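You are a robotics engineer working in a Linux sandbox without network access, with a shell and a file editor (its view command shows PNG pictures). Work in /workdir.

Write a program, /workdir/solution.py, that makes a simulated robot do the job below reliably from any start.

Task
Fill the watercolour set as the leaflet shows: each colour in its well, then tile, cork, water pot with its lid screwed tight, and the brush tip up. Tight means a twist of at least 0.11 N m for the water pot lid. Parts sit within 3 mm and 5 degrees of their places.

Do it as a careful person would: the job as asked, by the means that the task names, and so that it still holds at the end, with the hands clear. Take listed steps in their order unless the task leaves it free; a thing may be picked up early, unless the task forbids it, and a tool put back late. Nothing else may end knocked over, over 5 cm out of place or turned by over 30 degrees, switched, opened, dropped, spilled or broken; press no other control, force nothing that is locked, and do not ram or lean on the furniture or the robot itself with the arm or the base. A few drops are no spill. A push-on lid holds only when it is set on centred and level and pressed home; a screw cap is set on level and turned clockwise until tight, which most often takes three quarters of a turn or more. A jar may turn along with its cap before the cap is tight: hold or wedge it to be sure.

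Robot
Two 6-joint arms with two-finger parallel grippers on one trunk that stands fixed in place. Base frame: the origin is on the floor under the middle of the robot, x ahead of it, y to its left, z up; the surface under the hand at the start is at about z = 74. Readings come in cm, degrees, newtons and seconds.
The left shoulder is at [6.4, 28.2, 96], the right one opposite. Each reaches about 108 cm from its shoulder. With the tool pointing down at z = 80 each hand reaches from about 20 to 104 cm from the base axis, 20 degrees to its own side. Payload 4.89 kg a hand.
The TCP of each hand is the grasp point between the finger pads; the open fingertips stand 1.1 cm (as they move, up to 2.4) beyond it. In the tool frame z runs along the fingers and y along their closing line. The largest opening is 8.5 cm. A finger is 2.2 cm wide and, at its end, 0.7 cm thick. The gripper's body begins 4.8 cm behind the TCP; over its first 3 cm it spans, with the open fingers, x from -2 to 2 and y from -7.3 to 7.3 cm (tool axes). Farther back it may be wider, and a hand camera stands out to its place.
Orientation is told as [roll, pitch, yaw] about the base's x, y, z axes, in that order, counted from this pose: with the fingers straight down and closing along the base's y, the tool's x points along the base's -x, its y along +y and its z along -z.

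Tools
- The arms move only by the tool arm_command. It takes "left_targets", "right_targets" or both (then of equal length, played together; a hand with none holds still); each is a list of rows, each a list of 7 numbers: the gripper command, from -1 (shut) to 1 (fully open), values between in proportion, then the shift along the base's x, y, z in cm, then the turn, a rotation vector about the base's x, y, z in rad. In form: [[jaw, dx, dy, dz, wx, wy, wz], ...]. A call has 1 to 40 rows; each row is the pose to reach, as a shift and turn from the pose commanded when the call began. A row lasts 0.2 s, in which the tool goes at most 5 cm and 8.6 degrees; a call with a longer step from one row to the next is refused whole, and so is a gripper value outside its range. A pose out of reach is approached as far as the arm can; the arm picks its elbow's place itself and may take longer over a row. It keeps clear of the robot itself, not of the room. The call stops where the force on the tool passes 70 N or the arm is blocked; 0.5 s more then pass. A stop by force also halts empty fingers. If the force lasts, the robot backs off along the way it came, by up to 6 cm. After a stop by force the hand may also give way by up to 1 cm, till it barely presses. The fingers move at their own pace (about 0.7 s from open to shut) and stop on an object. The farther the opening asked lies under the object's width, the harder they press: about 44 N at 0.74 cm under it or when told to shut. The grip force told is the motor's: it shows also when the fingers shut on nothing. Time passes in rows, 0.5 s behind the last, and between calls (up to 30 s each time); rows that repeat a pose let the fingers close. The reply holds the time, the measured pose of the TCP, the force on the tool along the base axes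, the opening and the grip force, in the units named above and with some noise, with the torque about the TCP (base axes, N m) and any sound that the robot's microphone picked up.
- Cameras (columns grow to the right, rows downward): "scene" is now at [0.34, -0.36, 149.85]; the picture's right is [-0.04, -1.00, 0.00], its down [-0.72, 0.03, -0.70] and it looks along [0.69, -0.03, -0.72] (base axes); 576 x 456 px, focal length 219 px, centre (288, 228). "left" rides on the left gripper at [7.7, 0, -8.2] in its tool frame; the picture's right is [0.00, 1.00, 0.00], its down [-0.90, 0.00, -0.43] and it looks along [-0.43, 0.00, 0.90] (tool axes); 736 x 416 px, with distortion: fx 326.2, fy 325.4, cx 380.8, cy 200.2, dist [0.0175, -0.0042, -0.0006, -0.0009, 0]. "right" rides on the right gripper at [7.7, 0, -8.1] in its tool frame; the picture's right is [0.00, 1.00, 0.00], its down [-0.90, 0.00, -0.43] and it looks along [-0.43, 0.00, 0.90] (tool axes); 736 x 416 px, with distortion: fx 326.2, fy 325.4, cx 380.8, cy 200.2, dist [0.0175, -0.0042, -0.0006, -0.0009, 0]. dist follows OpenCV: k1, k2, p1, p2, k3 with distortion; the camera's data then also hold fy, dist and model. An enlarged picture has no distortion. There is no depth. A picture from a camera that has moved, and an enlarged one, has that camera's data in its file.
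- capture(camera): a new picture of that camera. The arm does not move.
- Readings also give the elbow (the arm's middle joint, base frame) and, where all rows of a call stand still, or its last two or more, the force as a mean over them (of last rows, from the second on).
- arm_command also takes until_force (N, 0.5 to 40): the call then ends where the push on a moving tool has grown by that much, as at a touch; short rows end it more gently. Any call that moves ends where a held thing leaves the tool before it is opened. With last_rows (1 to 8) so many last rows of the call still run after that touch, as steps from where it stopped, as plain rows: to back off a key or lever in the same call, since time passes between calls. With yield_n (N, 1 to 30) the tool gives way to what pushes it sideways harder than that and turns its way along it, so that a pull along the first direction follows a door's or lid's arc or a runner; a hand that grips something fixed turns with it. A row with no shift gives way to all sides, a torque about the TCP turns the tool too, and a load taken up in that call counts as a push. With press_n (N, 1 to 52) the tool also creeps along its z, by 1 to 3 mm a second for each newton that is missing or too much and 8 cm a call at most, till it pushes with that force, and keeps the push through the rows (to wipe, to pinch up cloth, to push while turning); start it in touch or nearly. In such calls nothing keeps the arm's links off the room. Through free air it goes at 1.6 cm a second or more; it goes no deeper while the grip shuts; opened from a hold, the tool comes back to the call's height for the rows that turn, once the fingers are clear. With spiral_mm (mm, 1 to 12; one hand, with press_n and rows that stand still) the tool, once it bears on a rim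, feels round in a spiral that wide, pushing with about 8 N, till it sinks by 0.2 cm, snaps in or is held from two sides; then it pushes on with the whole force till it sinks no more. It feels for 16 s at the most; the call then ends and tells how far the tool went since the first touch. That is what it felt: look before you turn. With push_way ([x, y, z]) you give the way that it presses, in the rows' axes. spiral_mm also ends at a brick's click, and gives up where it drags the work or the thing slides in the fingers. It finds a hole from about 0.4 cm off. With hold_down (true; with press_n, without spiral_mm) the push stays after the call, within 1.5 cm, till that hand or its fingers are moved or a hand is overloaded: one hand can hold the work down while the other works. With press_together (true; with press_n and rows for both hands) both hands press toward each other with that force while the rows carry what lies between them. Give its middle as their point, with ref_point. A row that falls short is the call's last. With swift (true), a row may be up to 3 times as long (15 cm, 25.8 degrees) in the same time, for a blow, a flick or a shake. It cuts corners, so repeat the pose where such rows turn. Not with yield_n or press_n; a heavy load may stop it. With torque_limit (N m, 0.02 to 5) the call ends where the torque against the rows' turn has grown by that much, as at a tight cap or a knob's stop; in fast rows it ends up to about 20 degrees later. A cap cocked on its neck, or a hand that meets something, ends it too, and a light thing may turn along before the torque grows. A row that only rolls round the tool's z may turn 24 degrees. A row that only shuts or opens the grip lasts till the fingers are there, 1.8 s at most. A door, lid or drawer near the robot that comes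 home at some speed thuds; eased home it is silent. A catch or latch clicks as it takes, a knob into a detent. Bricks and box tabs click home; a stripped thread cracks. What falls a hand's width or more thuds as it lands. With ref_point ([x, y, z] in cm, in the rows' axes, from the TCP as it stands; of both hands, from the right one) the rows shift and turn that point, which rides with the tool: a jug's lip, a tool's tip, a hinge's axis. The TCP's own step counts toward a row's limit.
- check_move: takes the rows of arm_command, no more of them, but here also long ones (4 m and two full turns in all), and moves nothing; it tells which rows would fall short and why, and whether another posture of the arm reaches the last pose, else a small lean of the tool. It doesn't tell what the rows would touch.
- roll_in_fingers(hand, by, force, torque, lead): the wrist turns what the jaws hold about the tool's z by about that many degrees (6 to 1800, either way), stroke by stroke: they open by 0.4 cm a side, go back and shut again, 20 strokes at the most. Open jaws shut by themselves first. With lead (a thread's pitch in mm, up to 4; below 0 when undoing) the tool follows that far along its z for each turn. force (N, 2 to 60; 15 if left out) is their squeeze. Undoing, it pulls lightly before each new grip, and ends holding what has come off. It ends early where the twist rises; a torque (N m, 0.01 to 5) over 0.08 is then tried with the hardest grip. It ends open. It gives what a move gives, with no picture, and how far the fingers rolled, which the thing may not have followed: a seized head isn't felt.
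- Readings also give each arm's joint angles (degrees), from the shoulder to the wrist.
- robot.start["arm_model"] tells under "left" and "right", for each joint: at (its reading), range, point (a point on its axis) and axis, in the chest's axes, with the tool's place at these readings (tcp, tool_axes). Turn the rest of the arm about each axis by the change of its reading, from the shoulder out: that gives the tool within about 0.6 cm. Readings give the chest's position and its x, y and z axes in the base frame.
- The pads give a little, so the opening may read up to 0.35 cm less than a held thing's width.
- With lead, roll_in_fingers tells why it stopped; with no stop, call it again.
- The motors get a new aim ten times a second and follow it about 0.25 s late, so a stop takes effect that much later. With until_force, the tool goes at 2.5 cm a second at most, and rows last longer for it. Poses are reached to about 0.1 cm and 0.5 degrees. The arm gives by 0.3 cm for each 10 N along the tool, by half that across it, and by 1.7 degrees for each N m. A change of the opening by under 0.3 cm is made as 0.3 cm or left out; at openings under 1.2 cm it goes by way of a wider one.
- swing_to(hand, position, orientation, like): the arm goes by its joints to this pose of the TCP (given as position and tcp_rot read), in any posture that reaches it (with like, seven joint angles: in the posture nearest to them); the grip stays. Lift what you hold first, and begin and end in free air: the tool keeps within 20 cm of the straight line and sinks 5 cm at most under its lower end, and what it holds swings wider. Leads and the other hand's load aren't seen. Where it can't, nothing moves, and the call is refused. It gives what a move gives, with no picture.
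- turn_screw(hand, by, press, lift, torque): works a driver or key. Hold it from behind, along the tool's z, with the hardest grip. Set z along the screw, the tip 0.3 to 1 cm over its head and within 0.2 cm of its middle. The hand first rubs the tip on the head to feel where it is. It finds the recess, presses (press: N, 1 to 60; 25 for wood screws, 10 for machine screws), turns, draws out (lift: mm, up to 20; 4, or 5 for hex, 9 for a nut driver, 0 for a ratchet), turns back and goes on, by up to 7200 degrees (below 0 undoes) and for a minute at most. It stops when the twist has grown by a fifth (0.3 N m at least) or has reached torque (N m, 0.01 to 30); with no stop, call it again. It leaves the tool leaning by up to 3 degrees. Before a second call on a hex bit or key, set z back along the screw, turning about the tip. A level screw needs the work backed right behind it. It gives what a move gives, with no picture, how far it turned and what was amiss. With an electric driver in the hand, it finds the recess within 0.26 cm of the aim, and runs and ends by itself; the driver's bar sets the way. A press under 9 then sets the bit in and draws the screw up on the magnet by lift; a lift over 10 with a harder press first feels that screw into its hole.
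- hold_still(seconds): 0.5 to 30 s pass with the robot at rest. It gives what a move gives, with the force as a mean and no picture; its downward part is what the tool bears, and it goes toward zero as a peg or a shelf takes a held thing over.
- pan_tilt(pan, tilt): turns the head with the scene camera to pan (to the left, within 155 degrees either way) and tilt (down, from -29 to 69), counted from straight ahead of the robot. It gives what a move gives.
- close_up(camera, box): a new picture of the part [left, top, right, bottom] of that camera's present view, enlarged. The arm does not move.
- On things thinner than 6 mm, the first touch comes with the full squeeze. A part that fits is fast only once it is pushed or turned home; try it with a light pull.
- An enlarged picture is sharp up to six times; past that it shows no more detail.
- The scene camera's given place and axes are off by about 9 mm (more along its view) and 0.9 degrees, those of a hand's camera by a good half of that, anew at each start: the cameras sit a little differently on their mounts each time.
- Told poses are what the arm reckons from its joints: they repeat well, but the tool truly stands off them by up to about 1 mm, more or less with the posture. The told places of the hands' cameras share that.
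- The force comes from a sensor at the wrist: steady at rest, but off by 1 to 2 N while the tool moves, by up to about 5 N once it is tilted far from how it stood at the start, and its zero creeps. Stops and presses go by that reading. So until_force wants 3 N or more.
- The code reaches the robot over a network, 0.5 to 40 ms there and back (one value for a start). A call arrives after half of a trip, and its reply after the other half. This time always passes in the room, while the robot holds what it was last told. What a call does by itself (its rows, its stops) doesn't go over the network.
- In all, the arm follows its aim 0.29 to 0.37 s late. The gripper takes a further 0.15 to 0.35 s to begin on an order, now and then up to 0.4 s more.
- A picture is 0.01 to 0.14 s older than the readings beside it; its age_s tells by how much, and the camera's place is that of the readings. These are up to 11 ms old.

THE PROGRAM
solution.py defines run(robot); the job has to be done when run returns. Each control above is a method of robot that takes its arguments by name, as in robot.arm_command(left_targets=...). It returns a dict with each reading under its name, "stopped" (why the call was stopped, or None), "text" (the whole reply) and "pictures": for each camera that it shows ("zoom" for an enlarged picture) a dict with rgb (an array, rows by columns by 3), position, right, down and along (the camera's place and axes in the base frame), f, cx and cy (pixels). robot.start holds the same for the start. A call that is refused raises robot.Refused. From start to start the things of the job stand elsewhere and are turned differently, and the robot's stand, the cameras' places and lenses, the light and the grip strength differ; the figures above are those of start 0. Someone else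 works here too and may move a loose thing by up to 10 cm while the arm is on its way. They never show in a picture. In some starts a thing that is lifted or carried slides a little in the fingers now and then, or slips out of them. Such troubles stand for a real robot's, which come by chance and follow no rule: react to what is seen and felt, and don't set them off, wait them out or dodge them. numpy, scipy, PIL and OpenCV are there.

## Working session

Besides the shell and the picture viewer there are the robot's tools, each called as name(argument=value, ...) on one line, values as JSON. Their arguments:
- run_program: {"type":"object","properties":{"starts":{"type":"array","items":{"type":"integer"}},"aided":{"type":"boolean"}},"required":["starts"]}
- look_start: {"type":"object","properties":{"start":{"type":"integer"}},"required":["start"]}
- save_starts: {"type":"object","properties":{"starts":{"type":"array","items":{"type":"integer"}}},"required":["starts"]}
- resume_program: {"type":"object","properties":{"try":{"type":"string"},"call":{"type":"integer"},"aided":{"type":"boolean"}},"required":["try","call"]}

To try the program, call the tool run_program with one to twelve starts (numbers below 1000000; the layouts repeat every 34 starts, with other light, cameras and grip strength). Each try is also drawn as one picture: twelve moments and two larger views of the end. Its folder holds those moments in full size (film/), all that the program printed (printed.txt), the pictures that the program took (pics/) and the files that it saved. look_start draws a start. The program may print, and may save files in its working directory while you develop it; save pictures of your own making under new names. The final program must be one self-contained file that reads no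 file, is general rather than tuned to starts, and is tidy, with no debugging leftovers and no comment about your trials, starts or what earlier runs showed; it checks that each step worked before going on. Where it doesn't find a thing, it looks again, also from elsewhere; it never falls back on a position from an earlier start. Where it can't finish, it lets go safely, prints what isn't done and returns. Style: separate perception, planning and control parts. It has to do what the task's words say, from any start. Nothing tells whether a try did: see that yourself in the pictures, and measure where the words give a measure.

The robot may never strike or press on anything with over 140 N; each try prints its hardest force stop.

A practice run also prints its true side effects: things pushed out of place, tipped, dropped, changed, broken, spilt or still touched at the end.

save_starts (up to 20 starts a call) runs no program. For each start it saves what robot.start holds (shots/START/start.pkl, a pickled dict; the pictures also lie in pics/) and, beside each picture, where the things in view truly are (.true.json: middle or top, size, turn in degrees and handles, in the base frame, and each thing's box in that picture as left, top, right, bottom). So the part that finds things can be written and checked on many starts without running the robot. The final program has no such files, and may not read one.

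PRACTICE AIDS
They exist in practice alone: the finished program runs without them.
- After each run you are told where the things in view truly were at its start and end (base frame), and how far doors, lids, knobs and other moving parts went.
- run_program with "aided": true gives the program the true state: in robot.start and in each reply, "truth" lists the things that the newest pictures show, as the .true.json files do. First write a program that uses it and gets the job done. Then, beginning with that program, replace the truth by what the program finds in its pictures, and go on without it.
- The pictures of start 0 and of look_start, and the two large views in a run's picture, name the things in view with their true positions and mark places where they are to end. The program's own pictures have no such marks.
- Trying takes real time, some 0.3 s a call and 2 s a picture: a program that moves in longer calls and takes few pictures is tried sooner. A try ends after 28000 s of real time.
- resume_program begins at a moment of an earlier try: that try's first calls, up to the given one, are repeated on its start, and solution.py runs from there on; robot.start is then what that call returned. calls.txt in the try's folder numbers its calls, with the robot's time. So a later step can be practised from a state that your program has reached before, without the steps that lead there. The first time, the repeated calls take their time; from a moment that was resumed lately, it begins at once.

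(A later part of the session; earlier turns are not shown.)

```bash
cd /workdir && cat src/e_kin.py src/f_plan.py
```

```text
# --------------------------------------------------------------------------------------
# Planning
# --------------------------------------------------------------------------------------

MAX_OPENING = 8.52
RELEASE = 0.7           # how much wider than a part the jaws open to let go of it in its place
SQUEEZE = 0.9           # how much narrower than a part they are told to shut
STAND_OFF = 3.5         # the length of the straight way along the tool to and from a part
GIVE = 0.15             # how much of the planned clearance a real grip may use up
LID_GRIP_HEIGHT = 0.3   # the fingertips over the lid's lower edge
LID_STROKE = 150        # degrees that the wrist turns to either side while screwing
LID_PRESS = 4.0         # newtons on the lid while it turns
DRAG_PRESS = 5.0        # newtons on a part while the shut fingers drag it
DEAD_END = 100.0        # the cost of a stop from which a part can't go straight into its place


class Linkage:
    """Closed-form kinematics of one arm in its elbow-up posture, from the robot's arm model."""

    def __init__(self, start, side):
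        model = start["arm_model"][side]
        points = np.array(model["point"]) + start["chest position"]
        axes = np.array(model["axis"])
        tcp = np.array(model["tcp"]) + start["chest position"]
        self.outward = 1.0 if side == "left" else -1.0
        self.base = points[0]
        across = axes[1]

        def in_plane(vector):
            return np.linalg.norm(vector - across * (vector @ across))

        self.upper = in_plane(points[3] - points[1])
        self.fore = in_plane(points[4] - points[3])
        self.wrist_link = abs((points[6] - points[5]) @ axes[5])
        self.hand_link = abs((tcp - points[5]) @ axes[6])
        self.offset = abs((tcp - self.base) @ across)
        self.spin_limit = model["range"][6][1]

    def wrist_frame(self, position, approach):
        """Wrist centre, the arm plane's inward normal and the last but one joint axis."""
        centre = position - self.hand_link * approach
        way = centre[:2] - self.base[:2]
        sine = self.offset / max(np.linalg.norm(way), self.offset)
        azimuth = np.arctan2(way[1], way[0]) + self.outward * np.arcsin(sine)
        right = np.array([np.sin(azimuth), -np.cos(azimuth), 0.0])
        return centre, self.outward * right, unit(np.cross(right, approach))

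    def spin(self, pose):
        """The last joint's angle at a tool pose."""
        _, _, axis = self.wrist_frame(pose[:3, 3], pose[:3, 2])
        return np.degrees(np.arctan2(pose[:3, 1] @ axis, -pose[:3, 0] @ axis))

    def with_spin(self, position, approach, spin):
        _, _, axis = self.wrist_frame(position, approach)
        x_axis = turn(approach, spin) @ -axis
        return pose_of(position, np.column_stack([x_axis, np.cross(approach, x_axis), approach]))

    def slack(self, pose, spare=15):
        """How much farther (cm) the arm could stretch or fold at a tool pose; below 0 if it can't get there."""
        centre, inward, axis = self.wrist_frame(pose[:3, 3], pose[:3, 2])
        span = np.linalg.norm(centre - self.wrist_link * axis - self.offset * inward - self.base)
        if abs(self.spin(pose)) > self.spin_limit - spare or abs(pose[:3, 2] @ inward) > 0.9:
            return -10.0
        return min(self.upper + self.fore - span, span - 20.0)

    def wrist_spheres(self, pose):
        """Spheres (x, y, z, radius) that cover the wrist's housings and the forearm's end."""
        centre, inward, axis = self.wrist_frame(pose[:3, 3], pose[:3, 2])
        bend = centre - self.wrist_link * axis
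        points = [centre, centre - 3 * pose[:3, 2], bend, bend - 3 * axis, bend - self.offset * inward]
        return np.column_stack([points, np.full(len(points), 6.0)])

    def between(self, start, end, share):
        """A pose on the way from start to end, along which the last joint stays inside its range."""
        position, approach = (start[:3, column] + share * (end - start)[:3, column] for column in (3, 2))
        return self.with_spin(position, unit(approach), self.spin(start) + share * (self.spin(end) - self.spin(start)))

    def steps(self, start, end, stride, degrees=8.0):
        """Poses from start (left out) to end, no farther apart than a stride and some degrees."""
        count = max(1, int(abs(self.spin(end) - self.spin(start)) / degrees))
        while True:
            poses = [self.between(start, end, (index + 1) / count) for index in range(count)]
            longest = np.max([gap_between(*pair) for pair in zip([start] + poses, poses)], axis=0)
            excess = (longest / (stride, degrees)).max()
            if excess <= 1:
                return poses
            count = max(count + 1, int(count * excess))

def fingertip(opening):
    """How far the fingertips stand beyond the TCP; they swing forward as they close."""
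    return np.sqrt(5.75 ** 2 - (opening / 2 - 0.57) ** 2) - 3.3


def finger_screens(opening, margin):
    """Boxes in the tool frame that cover the fingers as the cameras see them."""
    tip, half = fingertip(opening), opening / 2
    return [box for sign in (-1, 1) for box in (
        Box.between((-1.25, sign * (half - margin), tip + 0.15), (1.25, sign * (half + 1.55), tip - 4)),
        Box.between((-2.0, sign * (half - 0.3), tip - 3.9), (2.0, sign * (half + 3.5), -9)))]


@functools.lru_cache(maxsize=256)
def hand_spheres(opening):
    """Spheres (x, y, z, radius) in the tool frame that cover the gripper, with room to spare away from the fingers."""
    tip, half = fingertip(opening), opening / 2
    spheres = []
    for sign in (-1, 1):
        for x, back in itertools.product((-1.05, -0.5, 0, 0.5, 1.05), (0, 0.6, 1.3, 2.2, 3.2)):
            thickness = 0.75 if back < 0.5 or abs(x) > 1 else 1.3
            spheres += [(x, sign * half, tip - back, 0.05), (x, sign * (half + thickness), tip - back, 0.05)]
        knuckle = np.linspace((half + 2.3, tip - 4.6), (5.8 + 0.2 * half, -7 - 0.35 * half), 4)
        spheres += [(x, sign * y, z, 1.2) for x in (-1.1, 1.1) for y, z in knuckle]
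        spheres += [(0, sign * 2.3, z, 2.5) for z in (-6.8, -9)] + [(-4.3, sign, z, 2.0) for z in (-9, -11)]
    spheres += [(0, 0, z, 4.4) for z in (-13, -16.5, -20)] + [(8.4, 0, -9.6, 2.6), (5.3, 0, -11, 1.6)]
    return np.array(spheres)


def load_spheres(shape, in_hand):
    """Spheres in the tool frame on the outline of a held part."""
    grid = np.array(list(itertools.product(np.linspace(-1, 1, 3), np.linspace(-1, 1, 3), np.linspace(-1, 1, 5))))
    points = carry(in_hand @ shape.body.pose, grid * shape.body.half)
    return np.column_stack([points, np.zeros(len(points))])


def outline_spheres(shape, pose):
    """Spheres that follow a lying part's outline closely."""
    if shape is not BRUSH:
        return load_spheres(shape, pose)
    along = np.linspace(shape.body.half[0], shape.size[2], 20)
    return np.column_stack([carry(pose, np.outer(along, Z)), np.interp(along, *np.transpose(shape.profile))])


def moved_spheres(spheres, pose):
    return np.column_stack([carry(pose, spheres[:, :3]), spheres[:, 3]])


class Obstacles:
    """Many boxes, for quick tests of clearance."""

    def __init__(self, boxes):
        self.centres = np.array([box.pose[:3, 3] for box in boxes])
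        self.axes = np.array([box.pose[:3, :3] for box in boxes])
        self.halves = np.array([box.half for box in boxes])

    def clearance(self, spheres):
        excess = np.abs((spheres[None, :, :3] - self.centres[:, None]) @ self.axes) - self.halves[:, None]
        distance = np.sqrt((np.maximum(excess, 0) ** 2).sum(axis=2)) + np.minimum(excess.max(axis=2), 0)
        return (distance - spheres[:, 3]).min()


class Grip:
    """A way to hold a part: the tool's pose in the part's frame, the width between the pads, and how awkward it is.

    A skewed grip closes askew to the part's sides, so it has to span more, and turns the part as it closes.
    """

    def __init__(self, tips, closing, approach, width, cost=0.0, skew=np.zeros(3)):
        rotation = np.column_stack([np.cross(closing, approach), closing, approach])
        self.pose = pose_of(tips - approach * fingertip(width), rotation)
        self.width, self.cost, self.skew = width, cost, skew
        angle = np.linalg.norm(skew)
        self.span = width / np.cos(angle) + 3.2 * np.tan(angle)


def block_grip(shape, closing, approach, floors, slide=0.0, skew=np.zeros(3)):
    """A grip over a part's middle whose fingertips stay above floors, given as (normal, height over that face)."""
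    width, twist = np.abs(closing) @ shape.size, Rotation.from_rotvec(skew)
    closing, approach = twist.apply([closing, approach])
    across = np.cross(closing, approach)
    tips = shape.body.pose[:3, 3] + slide * across
    for normal, height in floors:
        face = shape.body.pose[:3, 3] @ normal - np.abs(normal) @ shape.body.half
        tips = tips + normal * (face + height + 1.05 * abs(across @ normal) - tips @ normal)
    return Grip(tips, closing, approach, width, 2 * abs(slide) + 10 * np.linalg.norm(skew), skew)


def seating_grips(shape):
    """Grips with which a part can be put into its place."""
    if shape is BRUSH:
        for angle, depth in itertools.product((56, 51), (0.9, 0.4, -0.2)):
            approach = turn(Y, angle) @ -Z
            yield Grip(Z * 3.6 + approach * depth, Y, approach, shape.size[0], 3 * (0.9 - depth) + (56 - angle) / 3)
        return
    heights = {LID: (LID_GRIP_HEIGHT,), POT: (1.1, 2.0), CORK: (0.9, 1.4)}.get(shape, (0.45, 0.8))
    for closing, height in itertools.product((Y, X) if shape.folds == 2 else (Y,), heights):
        for pitch in (0,) if shape is LID else (0, 8, -8, 16, -16):
            if np.abs(closing) @ shape.size < 7:
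                grip = block_grip(shape, closing, turn(closing, pitch) @ -Z, [(Z, height)])
                grip.cost = abs(pitch) / 6 + 0.5 * (closing is X) + 1.5 * (height > heights[0])
                yield grip


def moving_grips(shape, up, new_up, skews=(0,), rise=0.0):
    """Grips for moving a part that lies with one axis up to where it lies with another; `rise` sets them higher."""
    skews = [np.radians(skew) * up for skew in skews]
    if up @ new_up < 0.5:
        closing = np.cross(up, new_up)
        for angle, skew in itertools.product((45, 38, 52), skews) if np.abs(closing) @ shape.size < 7 else ():
            yield block_grip(shape, closing, turn(closing, angle) @ -up, [(up, 0.25), (new_up, 0.25)], skew=skew)
        return
    height = 0.12 if shape is BRUSH else max(0.4, np.abs(up) @ shape.size - (2.0 if shape is POT else 0.9))
    closings = [axis for axis in (X, Y, Z) if abs(axis @ up) < 0.5 and axis @ shape.size < 7]
    slides = (1.3, 2.8, 4.3) if shape is BRUSH else (0, 0.7, -0.7)
    closings = closings[:1] if shape.folds > 2 and abs(up[2]) > 0.5 else closings
    for closing, sign, pitch, slide, skew in itertools.product(closings, (1, -1), range(-55, 56, 11), slides, skews):
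        floor = up, height * np.cos(np.radians(pitch)) ** 2 + rise
        yield block_grip(shape, sign * closing, turn(closing, pitch) @ -up, [floor], slide * sign, skew)


def fingers_first(name, grip_pose, width):
    """How far over its seat a part still is when the fingertips are about to meet the holder."""
    lowest = carry(grip_pose, [(x, 0, fingertip(width)) for x in (-1.05, 1.05)])[:, 2].min()
    return 0.0 if name == "lid" else float(np.clip(depth_of(name) + 0.12 - lowest, 0, 0.5))


def up_axis(pose):
    """The axis of a part that points upward most."""
    index = np.abs(pose[2, :3]).argmax()
    return np.eye(3)[index] * np.sign(pose[2, index])


def x_side_up(pose):
    """The pose of a lying round part, rolled so that its x axis points upward."""
    across = unit(np.cross(pose[:3, 2], Z))
    return pose_of(pose[:3, 3], np.column_stack([np.cross(across, pose[:3, 2]), across, pose[:3, 2]]))


def handled_as(shape, pose):
    """The like poses of a part that its grips can be laid on."""
    if up_axis(pose)[2] != 0:
        return likenesses(shape, pose)
    if isinstance(shape, Round):
        return [x_side_up(pose) @ pose_of(rotation=turn(Z, roll)) for roll in (0, -15, 15, -30, 30)]
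    return [pose]


class Transfer:
    """One arm's move of a part: its grip, the jaws' opening, and the axis to be up at a stop (None: to its place)."""

    def __init__(self, side, tool, grip, opening, cost):
        self.side, self.tool, self.grip, self.opening, self.cost = side, tool, grip, opening, cost
        self.up = None


def finger_room(shape, pose, obstacles):
    """The most room that the open hand finds round a part when it comes from straight above."""
    up = up_axis(pose)
    return max(obstacles.clearance(moved_spheres(hand_spheres(grip.span + 1.1), pose @ grip.pose))
               for grip in moving_grips(shape, up, up) if grip.pose[:3, 2] @ up < -0.99)


class Drag:
    """A stroke of the shut fingers on top of a part: the tool's first and last poses, and where the part goes."""

    def __init__(self, side, tips, rotation, stroke, outcome):
        self.side, self.outcome = side, outcome
        self.first = pose_of(tips - fingertip(0) * rotation[:, 2], rotation)
        self.last = shifted(self.first, stroke)


def drags(thing, sides, way, rolls):
    """The strokes that would shift a part by a way.

    Where it rolls, the fingertips go twice as far as it does, and end with their rear edge on it.
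    """
    shape, pose, direction = thing.shape, thing.pose, unit(way)
    if shape is BRUSH:
        top = carry(pose, Z * 4.0) + Z * shape.body.half[0]
    else:
        top = middle_of(shape, pose) + Z * sag_of(shape, pose[:3, :3])
    for side, spin, lean in itertools.product(sides, range(0, 360, 180 if rolls else 90), (0, 10, -10)):
        level = turn(Z, spin) @ np.column_stack([direction, np.cross(-Z, direction), -Z])
        for offset in [1.1 * direction - way] if rolls else np.outer((0, 0.7, -0.7), level[:, 0]):
            yield Drag(side, top + offset, level @ turn(Y, lean), 2 * way if rolls else way, shifted(pose, way))


class Planner:
    """Chooses viewpoints, grips, stops on the table and paths."""

    def __init__(self, linkages, cameras, place):
        self.linkages, self.cameras, self.place = linkages, cameras, place

    def clearance(self, side, tool, spheres, obstacles):
        return obstacles.clearance(np.vstack([moved_spheres(spheres, tool), self.linkages[side].wrist_spheres(tool)]))

    def strain(self, side, tool, openings, obstacles, reserve=0.8):
        """The cost of working at a tool pose, coming along the tool and leaving upward; infinite if impossible."""
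        linkage = self.linkages[side]
        backed = tool @ pose_of(-Z * STAND_OFF)
        slack = min(linkage.slack(pose) for pose in (tool, backed, shifted(tool, 6 * Z)))
        if slack < reserve or tool[2, 2] > -0.45:
            return np.inf
        clearance = np.inf
        for pose, opening in [(tool, opening) for opening in openings] + [(backed, openings[0])]:
< truncated lines 296-308 >
...pose @ grip_pose for pose in poses):
            strain = self.strain(side, tool, openings, obstacles, reserve)
            gaps = [gap_between(tool, other) for other in shunned] if np.isfinite(strain) else []
            misses = sum(distance < 1.5 and angle < 25 for distance, angle in gaps)
            options.append((strain + 4 * misses if misses < 2 else np.inf, tool))
        return min(options, key=lambda option: option[0], default=(np.inf, None))

    def pickup(self, side, poses, grip, obstacles):
        """The best way for one arm to take a part, in any of its like poses, with a grip; or None."""
        for room, extra in ((1.8, 0.0), (1.1, 1.0), (0.7, 3.0)):
            openings = min(grip.span + room, MAX_OPENING), grip.width
            cost, tool = self.best_tool(side, poses, grip.pose, openings, obstacles, shunned=self.place.shunned)
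            if np.isfinite(cost):
                return Transfer(side, tool, grip, openings[0], cost + extra + grip.cost)
        return None

    def seatings(self, name, obstacles, preferred=None):
        """Each arm and grip with which the named part can be put into its place, with the cost, cheapest first."""
        shape, found = SHAPES[name], []
        seats = likenesses(shape, self.place.seat(name))
        for side, grip in itertools.product(self.linkages, seating_grips(shape)):
            raised = [shifted(seat, fingers_first(name, grip.pose, grip.width) * Z) for seat in seats]
            cost, _ = self.best_tool(side, raised, grip.pose, (grip.width + RELEASE,), obstacles)
            if np.isfinite(cost):
                found.append((cost + 0.8 * (side != preferred), side, grip))
        return sorted(found, key=lambda seating: seating[0] + seating[2].cost)

    def direct(self, shape, pose, seatings, obstacles):
        """The cheapest transfer straight from a pose into the place, or None."""
        best = None
        for cost, side, grip in seatings if shape is BRUSH or pose[2, 2] > 0.75 else ():
            if best and cost + grip.cost > best.cost:
                break
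            transfer = self.pickup(side, handled_as(shape, pose), grip, obstacles)
            if transfer:
                transfer.cost += cost
                best = transfer if not best or transfer.cost < best.cost else best
        return best

    def stops(self, shape, up, near, obstacles_above):
        """Poses in which a part can be set down with an axis up on free, flat ground; the nearest first."""
        board, spots = self.place.board, []
        for x, y in itertools.product(np.arange(-34, 11, 4.0), np.arange(-36, 37, 4.0)):
            point = carry(board, (x, y, 0))
            room = np.linalg.norm(shape.size) / 2 + 1.0
            if abs(x + BOARD_SIZE[0] / 2) > room and abs(y) + room < BOARD_SIZE[1] / 2:
                point[2] = board[2, 3] if x > -BOARD_SIZE[0] / 2 else self.place.table_height
                free = obstacles_above.clearance(np.array([[*point[:2], point[2] + 1.0, room]]))
                if free > 2.0:
                    spots.append((np.linalg.norm(point - near) + 3 * max(0, 6 - free), point))
        for _, point in sorted(spots, key=lambda spot: spot[0])[:60]:
            for angle in (0, 90, 180, 270, 45, 135, 225, 315):
                rotation = turn(Z, heading(board) + angle) @ align(up, Z)
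                middle = point + Z * sag_of(shape, rotation)
                yield pose_of(middle - rotation @ shape.body.pose[:3, 3], rotation)

    def transfer(self, thing, name, preferred):
        """The next move of a part: into its place if one arm can do that, else to a stop that brings it nearer."""
        obstacles = Obstacles(self.place.obstacles(without=thing))
        seatings = self.seatings(name, obstacles, preferred)
        best = self.direct(thing.shape, thing.pose, seatings, obstacles)
        if best or not seatings:
            return best
        poses = handled_as(thing.shape, thing.pose)
        up = up_axis(poses[0])
        onward = [up] if thing.shape is BRUSH else [Y, -Y] if up[2] < 0 else [Z]
        askew = () if thing.shape is BRUSH else (15, -15, 30, -30)
        for new_ups, *manner in ((onward,), ([up],), ([up], (0,), 0.4), ([up], askew), ([up], askew, 0.4)):
            for side, new_up in itertools.product(self.linkages, new_ups):
                grips = moving_grips(thing.shape, up, new_up, *manner)
                pickups = [self.pickup(side, poses, grip, obstacles) for grip in grips]
                for pickup in sorted(filter(None, pickups), key=lambda pickup: pickup.cost)[:4]:
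                    cost, _ = self.stop_for(thing, name, side, pickup.grip.pose, pickup.grip.span, [new_up], seatings)
                    pickup.cost, pickup.up = pickup.cost + cost, new_up
                    if np.isfinite(cost) and (best is None or pickup.cost < best.cost):
                        best = pickup
                    if cost < DEAD_END:
                        break
            if best:
                return best
        return None

    def stop_for(self, thing, name, side, grip_pose, width, ups, seatings=None, give=0.0):
        """The cost and pose of the best stop for a part held with a grip; one that leads straight on is preferred."""
        shape = thing.shape
        boxes = self.place.obstacles(without=thing)
        obstacles, lenient = Obstacles(boxes), Obstacles([box.grown(-give) for box in boxes])
        boxes += [box for other in self.place.unnamed for box in other.boxes()]
        standing = Obstacles([box for box in boxes if box.corners()[:, 2].max() > self.place.board[2, 3] + 0.2])
        seatings = self.seatings(name, obstacles) if seatings is None else seatings
        near = (self.place.seat(name)[:3, 3] + thing.pose[:3, 3]) / 2
        options = []
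        for up in ups:
            costs = ((self.strain(side, stop @ grip_pose, (width + 1.2,), lenient), stop)
                     for stop in self.stops(shape, up, near, standing))
            good = 0
            for cost, stop in itertools.islice((pair for pair in costs if np.isfinite(pair[0])), 100):
                onward = self.direct(shape, stop, seatings, obstacles)
                detour = np.linalg.norm(stop[:3, 3] - near) / 15
                options.append((cost + (onward.cost if onward else DEAD_END) + detour, stop))
                good += bool(onward) or (up[2] == 0 and shape is not BRUSH)
                if good >= 12:
                    break
        return min(options, key=lambda option: option[0], default=(np.inf, None))

    def ways_out(self, thing):
        """The ways that a part is free to go on its ground to where the fingers have more room, the best first.

        Each is given as its direction, its length and whether the part rolls along it.
        """
        shape, pose = thing.shape, handled_as(thing.shape, thing.pose)[0]
        foot = middle_of(shape, pose) - Z * sag_of(shape, pose[:3, :3])
        boxes, outline = self.place.obstacles(without=thing), outline_spheres(shape, pose)
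        standing = Obstacles([box for box in boxes if box.corners()[:, 2].max() > foot[2] + 0.3])
        tightest, room = min(standing.clearance(outline), 0) - 0.1, finger_room(shape, pose, standing)
        lying, ways = isinstance(shape, Round) and up_axis(pose)[2] == 0, []
        for azimuth in range(0, 360, 90 if lying else 30):
            direction, gains = turn(Z, azimuth) @ (unit(pose[:3, 2] * (1, 1, 0)) if lying else X), {}
            for length in np.arange(0.4, 12, 0.4):
                way = length * direction
                borne = min(box.distance(foot + way) for box in boxes) < 0.4
                if not borne or standing.clearance(moved_spheres(outline, pose_of(way))) < tightest:
                    break
                gains[length] = min(finger_room(shape, shifted(pose, way), standing), 0.6) - room - 0.04 * length
            if max(gains.values(), default=0) > 0.1:
                ways.append((max(gains.values()), direction, max(gains, key=gains.get), lying and azimuth % 180 > 0))
        return [way[1:] for way in sorted(ways, key=lambda way: -way[0])]

    def drag(self, thing):
        """The best stroke to draw a hemmed-in part toward the open, as long as the hand has room for; or None."""
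        obstacles = Obstacles([box.grown(0.15) for box in self.place.obstacles(without=thing)])

        def strain(drag):
            tools = [drag.first] + self.linkages[drag.side].steps(drag.first, drag.last, 1.0)
            return max(self.strain(drag.side, tool, (0.0,), obstacles) for tool in tools)

        for direction, length, rolls in self.ways_out(thing):
            for stroke in np.arange(min(length, 2.0), 0.3, -0.2) if rolls else (length,):
                best = min(drags(thing, self.linkages, stroke * direction, rolls), key=strain)
                if np.isfinite(strain(best)):
                    return best
        return None

    def resting_stop(self, load, ups):
        """Where a held part can be set down, as it is held, with one of some axes up; or None."""
        return self.stop_for(load.thing, load.name, load.side, inverse(load.in_hand), load.width, ups, give=GIVE)[1]

    def seat_for(self, load):
        """Which of the like poses of its place suits a held part, as a turn in the place's frame; None if none does."""
        obstacles = Obstacles([box.grown(-GIVE) for box in self.place.obstacles(without=load.thing)])
        seat = self.place.seat(load.name)
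        seats = likenesses(load.shape, seat)
        if load.shape is LID:
            seats = [like for like in seats if self.linkages[load.side].spin(load.tool_for(like)) < 30 - LID_STROKE]
        raised = [shifted(like, fingers_first(load.name, inverse(load.in_hand), load.width) * Z) for like in seats]
        cost, tool = self.best_tool(load.side, raised, inverse(load.in_hand), (load.width + RELEASE,), obstacles, 0.35)
        return pose_of(rotation=seat[:3, :3].T @ (tool @ load.in_hand)[:3, :3]) if np.isfinite(cost) else None

    def nearest_arm(self, thing):
        """The arm that reaches a thing most easily, and a tool pose over it."""
        tool = pose_of(thing.pose[:3, 3], TOOL_DOWN)
        return max(self.linkages, key=lambda side: self.linkages[side].slack(tool)), tool

    def viewpoint(self, side, target, distance, direction, yaw):
        """The tool pose from which the hand camera sees a target from a direction, clear of the fingers."""
        camera = self.cameras[side]
        sight = camera[:3, :3] @ unit((0, -0.17, 1))
        rotation = turn(Z, yaw) @ TOOL_DOWN
        rotation = align(rotation @ sight, -direction) @ rotation
        return pose_of(target + distance * direction - rotation @ camera[:3, 3], rotation)

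    def viewpoints(self, side, target, distances, leans, yaws):
        """All the viewpoints on a target that an arm can take, each with its direction and its strain."""
        obstacles, spheres = Obstacles(self.place.obstacles()), hand_spheres(MAX_OPENING)
        linkage, found = self.linkages[side], []
        for distance, lean, azimuth, yaw in itertools.product(distances, leans, range(0, 360, 30), yaws):
            direction = turn(Z, azimuth) @ turn(Y, lean) @ Z
            tool = self.viewpoint(side, target, distance, direction, yaw)
            tilt = angle_between(tool[:3, 2], -Z)
            if tilt < 50 and linkage.slack(tool) > 1.5 and self.clearance(side, tool, spheres, obstacles) > 1.5:
                strain = tilt / 20 + abs(linkage.spin(tool)) / 90 + (distance - distances[0]) / 8
                found.append((tool, direction, strain))
        return found

    def calibration_views(self, side, count=5):
        """Viewpoints on the holder that differ as much as they can in the hand's orientation."""
        options = self.viewpoints(side, self.place.holder[:3, 3], (30, 38), (10, 24, 38), (-100, -50, 0, 50, 100))
        chosen = [min(options, key=lambda option: option[2])[0]] if options else []

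        def novelty(option):
            tool, _, strain = option
            return min(gap_between(tool, other)[1] + 2.5 * angle_between(tool[2, :3], other[2, :3])
                       for other in chosen) - 10 * strain

        while chosen and len(chosen) < count:
            chosen.append(max(options, key=novelty)[0])
        return sorted(chosen, key=self.linkages[side].spin)

    def inspection_views(self, side, thing, tool):
        """Two viewpoints on a part from different directions, not far from the tool pose that will take it."""
        middle, yaw = middle_of(thing.shape, thing.pose), heading(tool) - 180
        yaws = (0, -40, 40) if tool[2, 2] > -0.8 else (yaw, (yaw + 180) % 360 / 2 - 90, 0)
        yaws = np.add(yaws, 50 * thing.doubts * (-1) ** thing.doubts)
        options = self.viewpoints(side, middle, (21, 28), (15, 28, 42), yaws)
        top = thing.pose[:3, 2]
        lying = abs(top[2]) < 0.6 and thing.shape is not BRUSH

        def cost(pair):
            (_, first, first_strain), (_, second, second_strain) = pair
            if lying:
                sight = 12 * max(0, 0.4 - first @ top) + 12 * max(0, 0.4 + second @ top)
            else:
                sight = sum(max(0, angle_between(way, Z if top[2] < 0.6 else top) - 35) / 10 for way in (first, second))
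            return first_strain + second_strain + sight + max(0, 40 - angle_between(first, second)) / 4

        options = sorted(options, key=lambda option: option[2])[:70]
        pair = min(itertools.permutations(options, 2), key=cost, default=())
        return sorted((option[0] for option in pair), key=lambda view: -gap_between(view, tool)[1])

    def path(self, side, start, goal, spheres, without=None):
        """Corner poses from start to goal: up, across at the lowest safe height, and down. None if there is none."""
        linkage, obstacles = self.linkages[side], Obstacles(self.place.obstacles(without))
        far = np.linalg.norm((goal - start)[:2, 3]) > 5

        def raised(pose, level):
            lowest = (carry(pose, spheres[:, :3])[:, 2] - spheres[:, 3]).min()
            return shifted(pose, Z * max(0.0, level - lowest))

        first = self.place.board[2, 3] + (POT.height + 0.8 if far else 1.0)
        for margin, pull, rise in itertools.product((0.6, 0.0), (0, 12), (0, 1.2, 2.5, 4, 6, 9, 13, 18)):
            corners = [raised(start, first + rise), raised(goal, first + rise)]
            if pull:
                halfway = linkage.between(*corners, 0.5)
                inward = unit((linkage.base - halfway[:3, 3]) * (1, 1, 0))
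                corners.insert(1, raised(shifted(halfway, pull * inward), first + rise))
            poses = corners[:1] + [pose for leg in zip(corners, corners[1:]) for pose in linkage.steps(*leg, 2.0)]
            if all(linkage.slack(pose, spare=3) > 0.2 and self.clearance(side, pose, spheres, obstacles) > margin
                   for pose in poses):
                return corners + [goal]
        return None
```

View /workdir/pics/m.png

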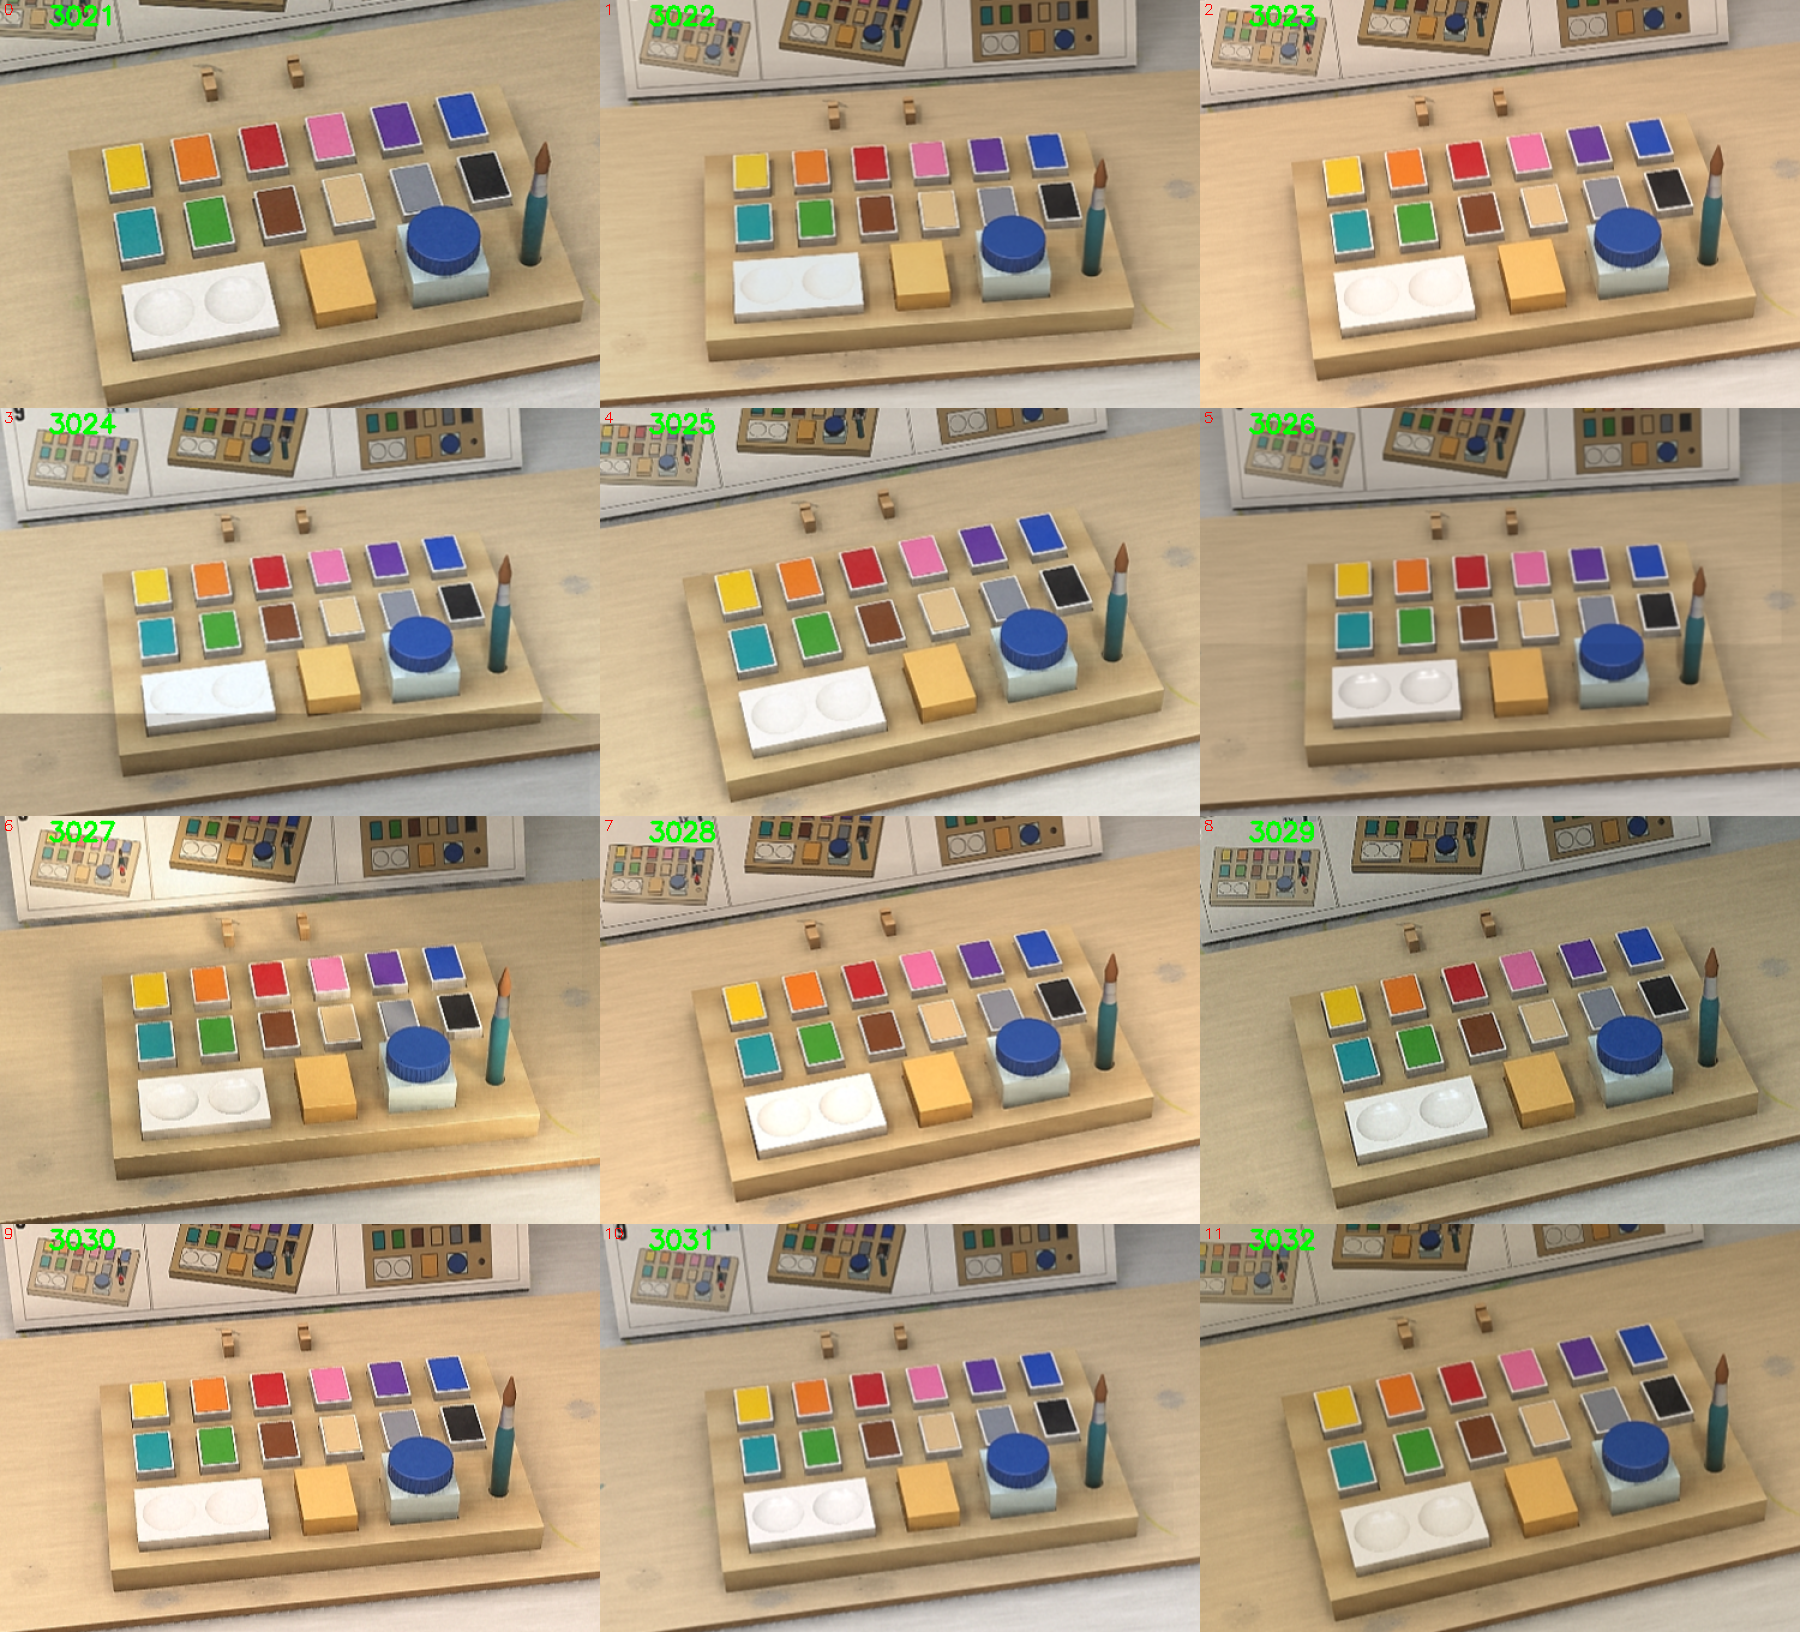

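```bash
cd /workdir && cp solution.py dev/solution_033.txt && cp -r src src_bak_033
cat dev/ends.py dev/lidh.py
```

```text
"stitches the last overview of each try of a run, cropped to the holder; also the last hand picture"
import sys,glob,json,cv2,numpy as np
sys.path.insert(0,'/workdir/dev')
from lib2 import *
ims=[];hands=[]
for d in sorted(glob.glob(f'/workdir/runs/{sys.argv[1]}_*')):
    fs=sorted(glob.glob(d+'/pics/*.png'),key=lambda f:int(f.split('/')[-1].split('_')[0]))
    i=max(k for k,f in enumerate(fs) if f.endswith('_scene.png'))
    def load(f):
        j=json.load(open(f[:-4]+'.json')); j['rgb']=cv2.imread(f)[...,::-1].copy(); return j
    s=load(fs[i]); parts=[load(f) for f in fs[i+1:]]
    k=parts[0]['f']/s['f']
    whole=dict(s,f=s['f']*k,cx=s['cx']*k,cy=s['cy']*k,rgb=np.zeros((int(456*k),int(576*k),3),np.uint8))
    for p in parts: paste(p,whole)
    v=View(whole,'scene',np.eye(4))
    fit=holder_as_told(v,np.array([70,-15,HOLDER_TOP]),(15,12),[-2,0,2,178,180,182]) if 0 else None
    im=whole['rgb'].astype(int); sat=((im.max(2)-im.min(2))>70)&((im[...,2]>im[...,0]+20)|(im[...,1]>im[...,0]+20))
    c=v.project(np.array([70,-15,78.])); m=np.zeros_like(sat); m[int(c[1])-150:int(c[1])+170,int(c[0])-300:int(c[0])+300]=1
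    ys,xs=np.nonzero(sat&m); c=((np.percentile(xs,3)+np.percentile(xs,97))/2,np.median(ys)-15)
    crop=cv2.getRectSubPix(whole['rgb'],(500,340),(float(c[0]),float(c[1])))
    cv2.putText(crop,d.split('start')[-1],(40,20),0,.7,(0,255,0),2); ims.append(crop)
    h=load(fs[i-1])['rgb']; cv2.putText(h,d.split('start')[-1],(40,25),0,.9,(0,255,0),2); hands.append(h)
mont(hands,3,600,340); import shutil; shutil.copy('/workdir/pics/m.png','/workdir/pics/hands.png')
mont(ims,3,600,408)
"lid height over the pot's shoulder, from the last overview, relative to the filled holder in the same picture"
import sys,glob,json,cv2,numpy as np
sys.path.insert(0,'/workdir/dev')
from lib2 import *
for run in sys.argv[1:]:
  out=[]
  for d in sorted(glob.glob(f'/workdir/runs/{run}_*')):
    fs=sorted(glob.glob(d+'/pics/*.png'),key=lambda f:int(f.split('/')[-1].split('_')[0]))
    i=max(k for k,f in enumerate(fs) if f.endswith('_scene.png'))
    def load(f):
        j=json.load(open(f[:-4]+'.json')); j['rgb']=cv2.imread(f)[...,::-1].copy(); return j
    s=load(fs[i]); parts=[load(f) for f in fs[i+1:]]; k=parts[0]['f']/s['f']
    whole=dict(s,f=s['f']*k,cx=s['cx']*k,cy=s['cy']*k,rgb=np.zeros((int(456*k),int(576*k),3),np.uint8))
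    for p in parts: paste(p,whole)
    v=View(whole,'scene',np.eye(4))
    w=Workplace(np.eye(4),np.eye(4)); slab=HOLDER.bearing([(SHAPES[n],w.seat(n)) for n in STEPS if n not in('lid','brush')])
    h=max((fit_pose(slab,find_slab(v,slab,np.array([70,-15,HOLDER_TOP+dz]),(16,14),[-3,0,3,177,180,183]).pose,[v],.15,leeway(2,3)) for dz in(0,2,-2)),key=lambda f:f.support)
    seat=h.pose@w.seat('lid')
    pot=fit_pose(POT,h.pose@w.seat('pot'),[v],.15,leeway(.1,.1,spin=1,rise=.005),[b.moved(seat).grown(.15) for b in LID.boxes]).pose
    seat=pose_of(carry(pot,Z*POT.size[2]),seat[:3,:3])
    f=fit_pose(LID,seat,[v],.3,leeway(.005,.1,rise=1.0))
    out.append(f"{d.split('start')[-1]}:{10*(f.pose-seat)[2,3]:+.1f}mm({f.support:.2f})")
  print(run,*out)
```

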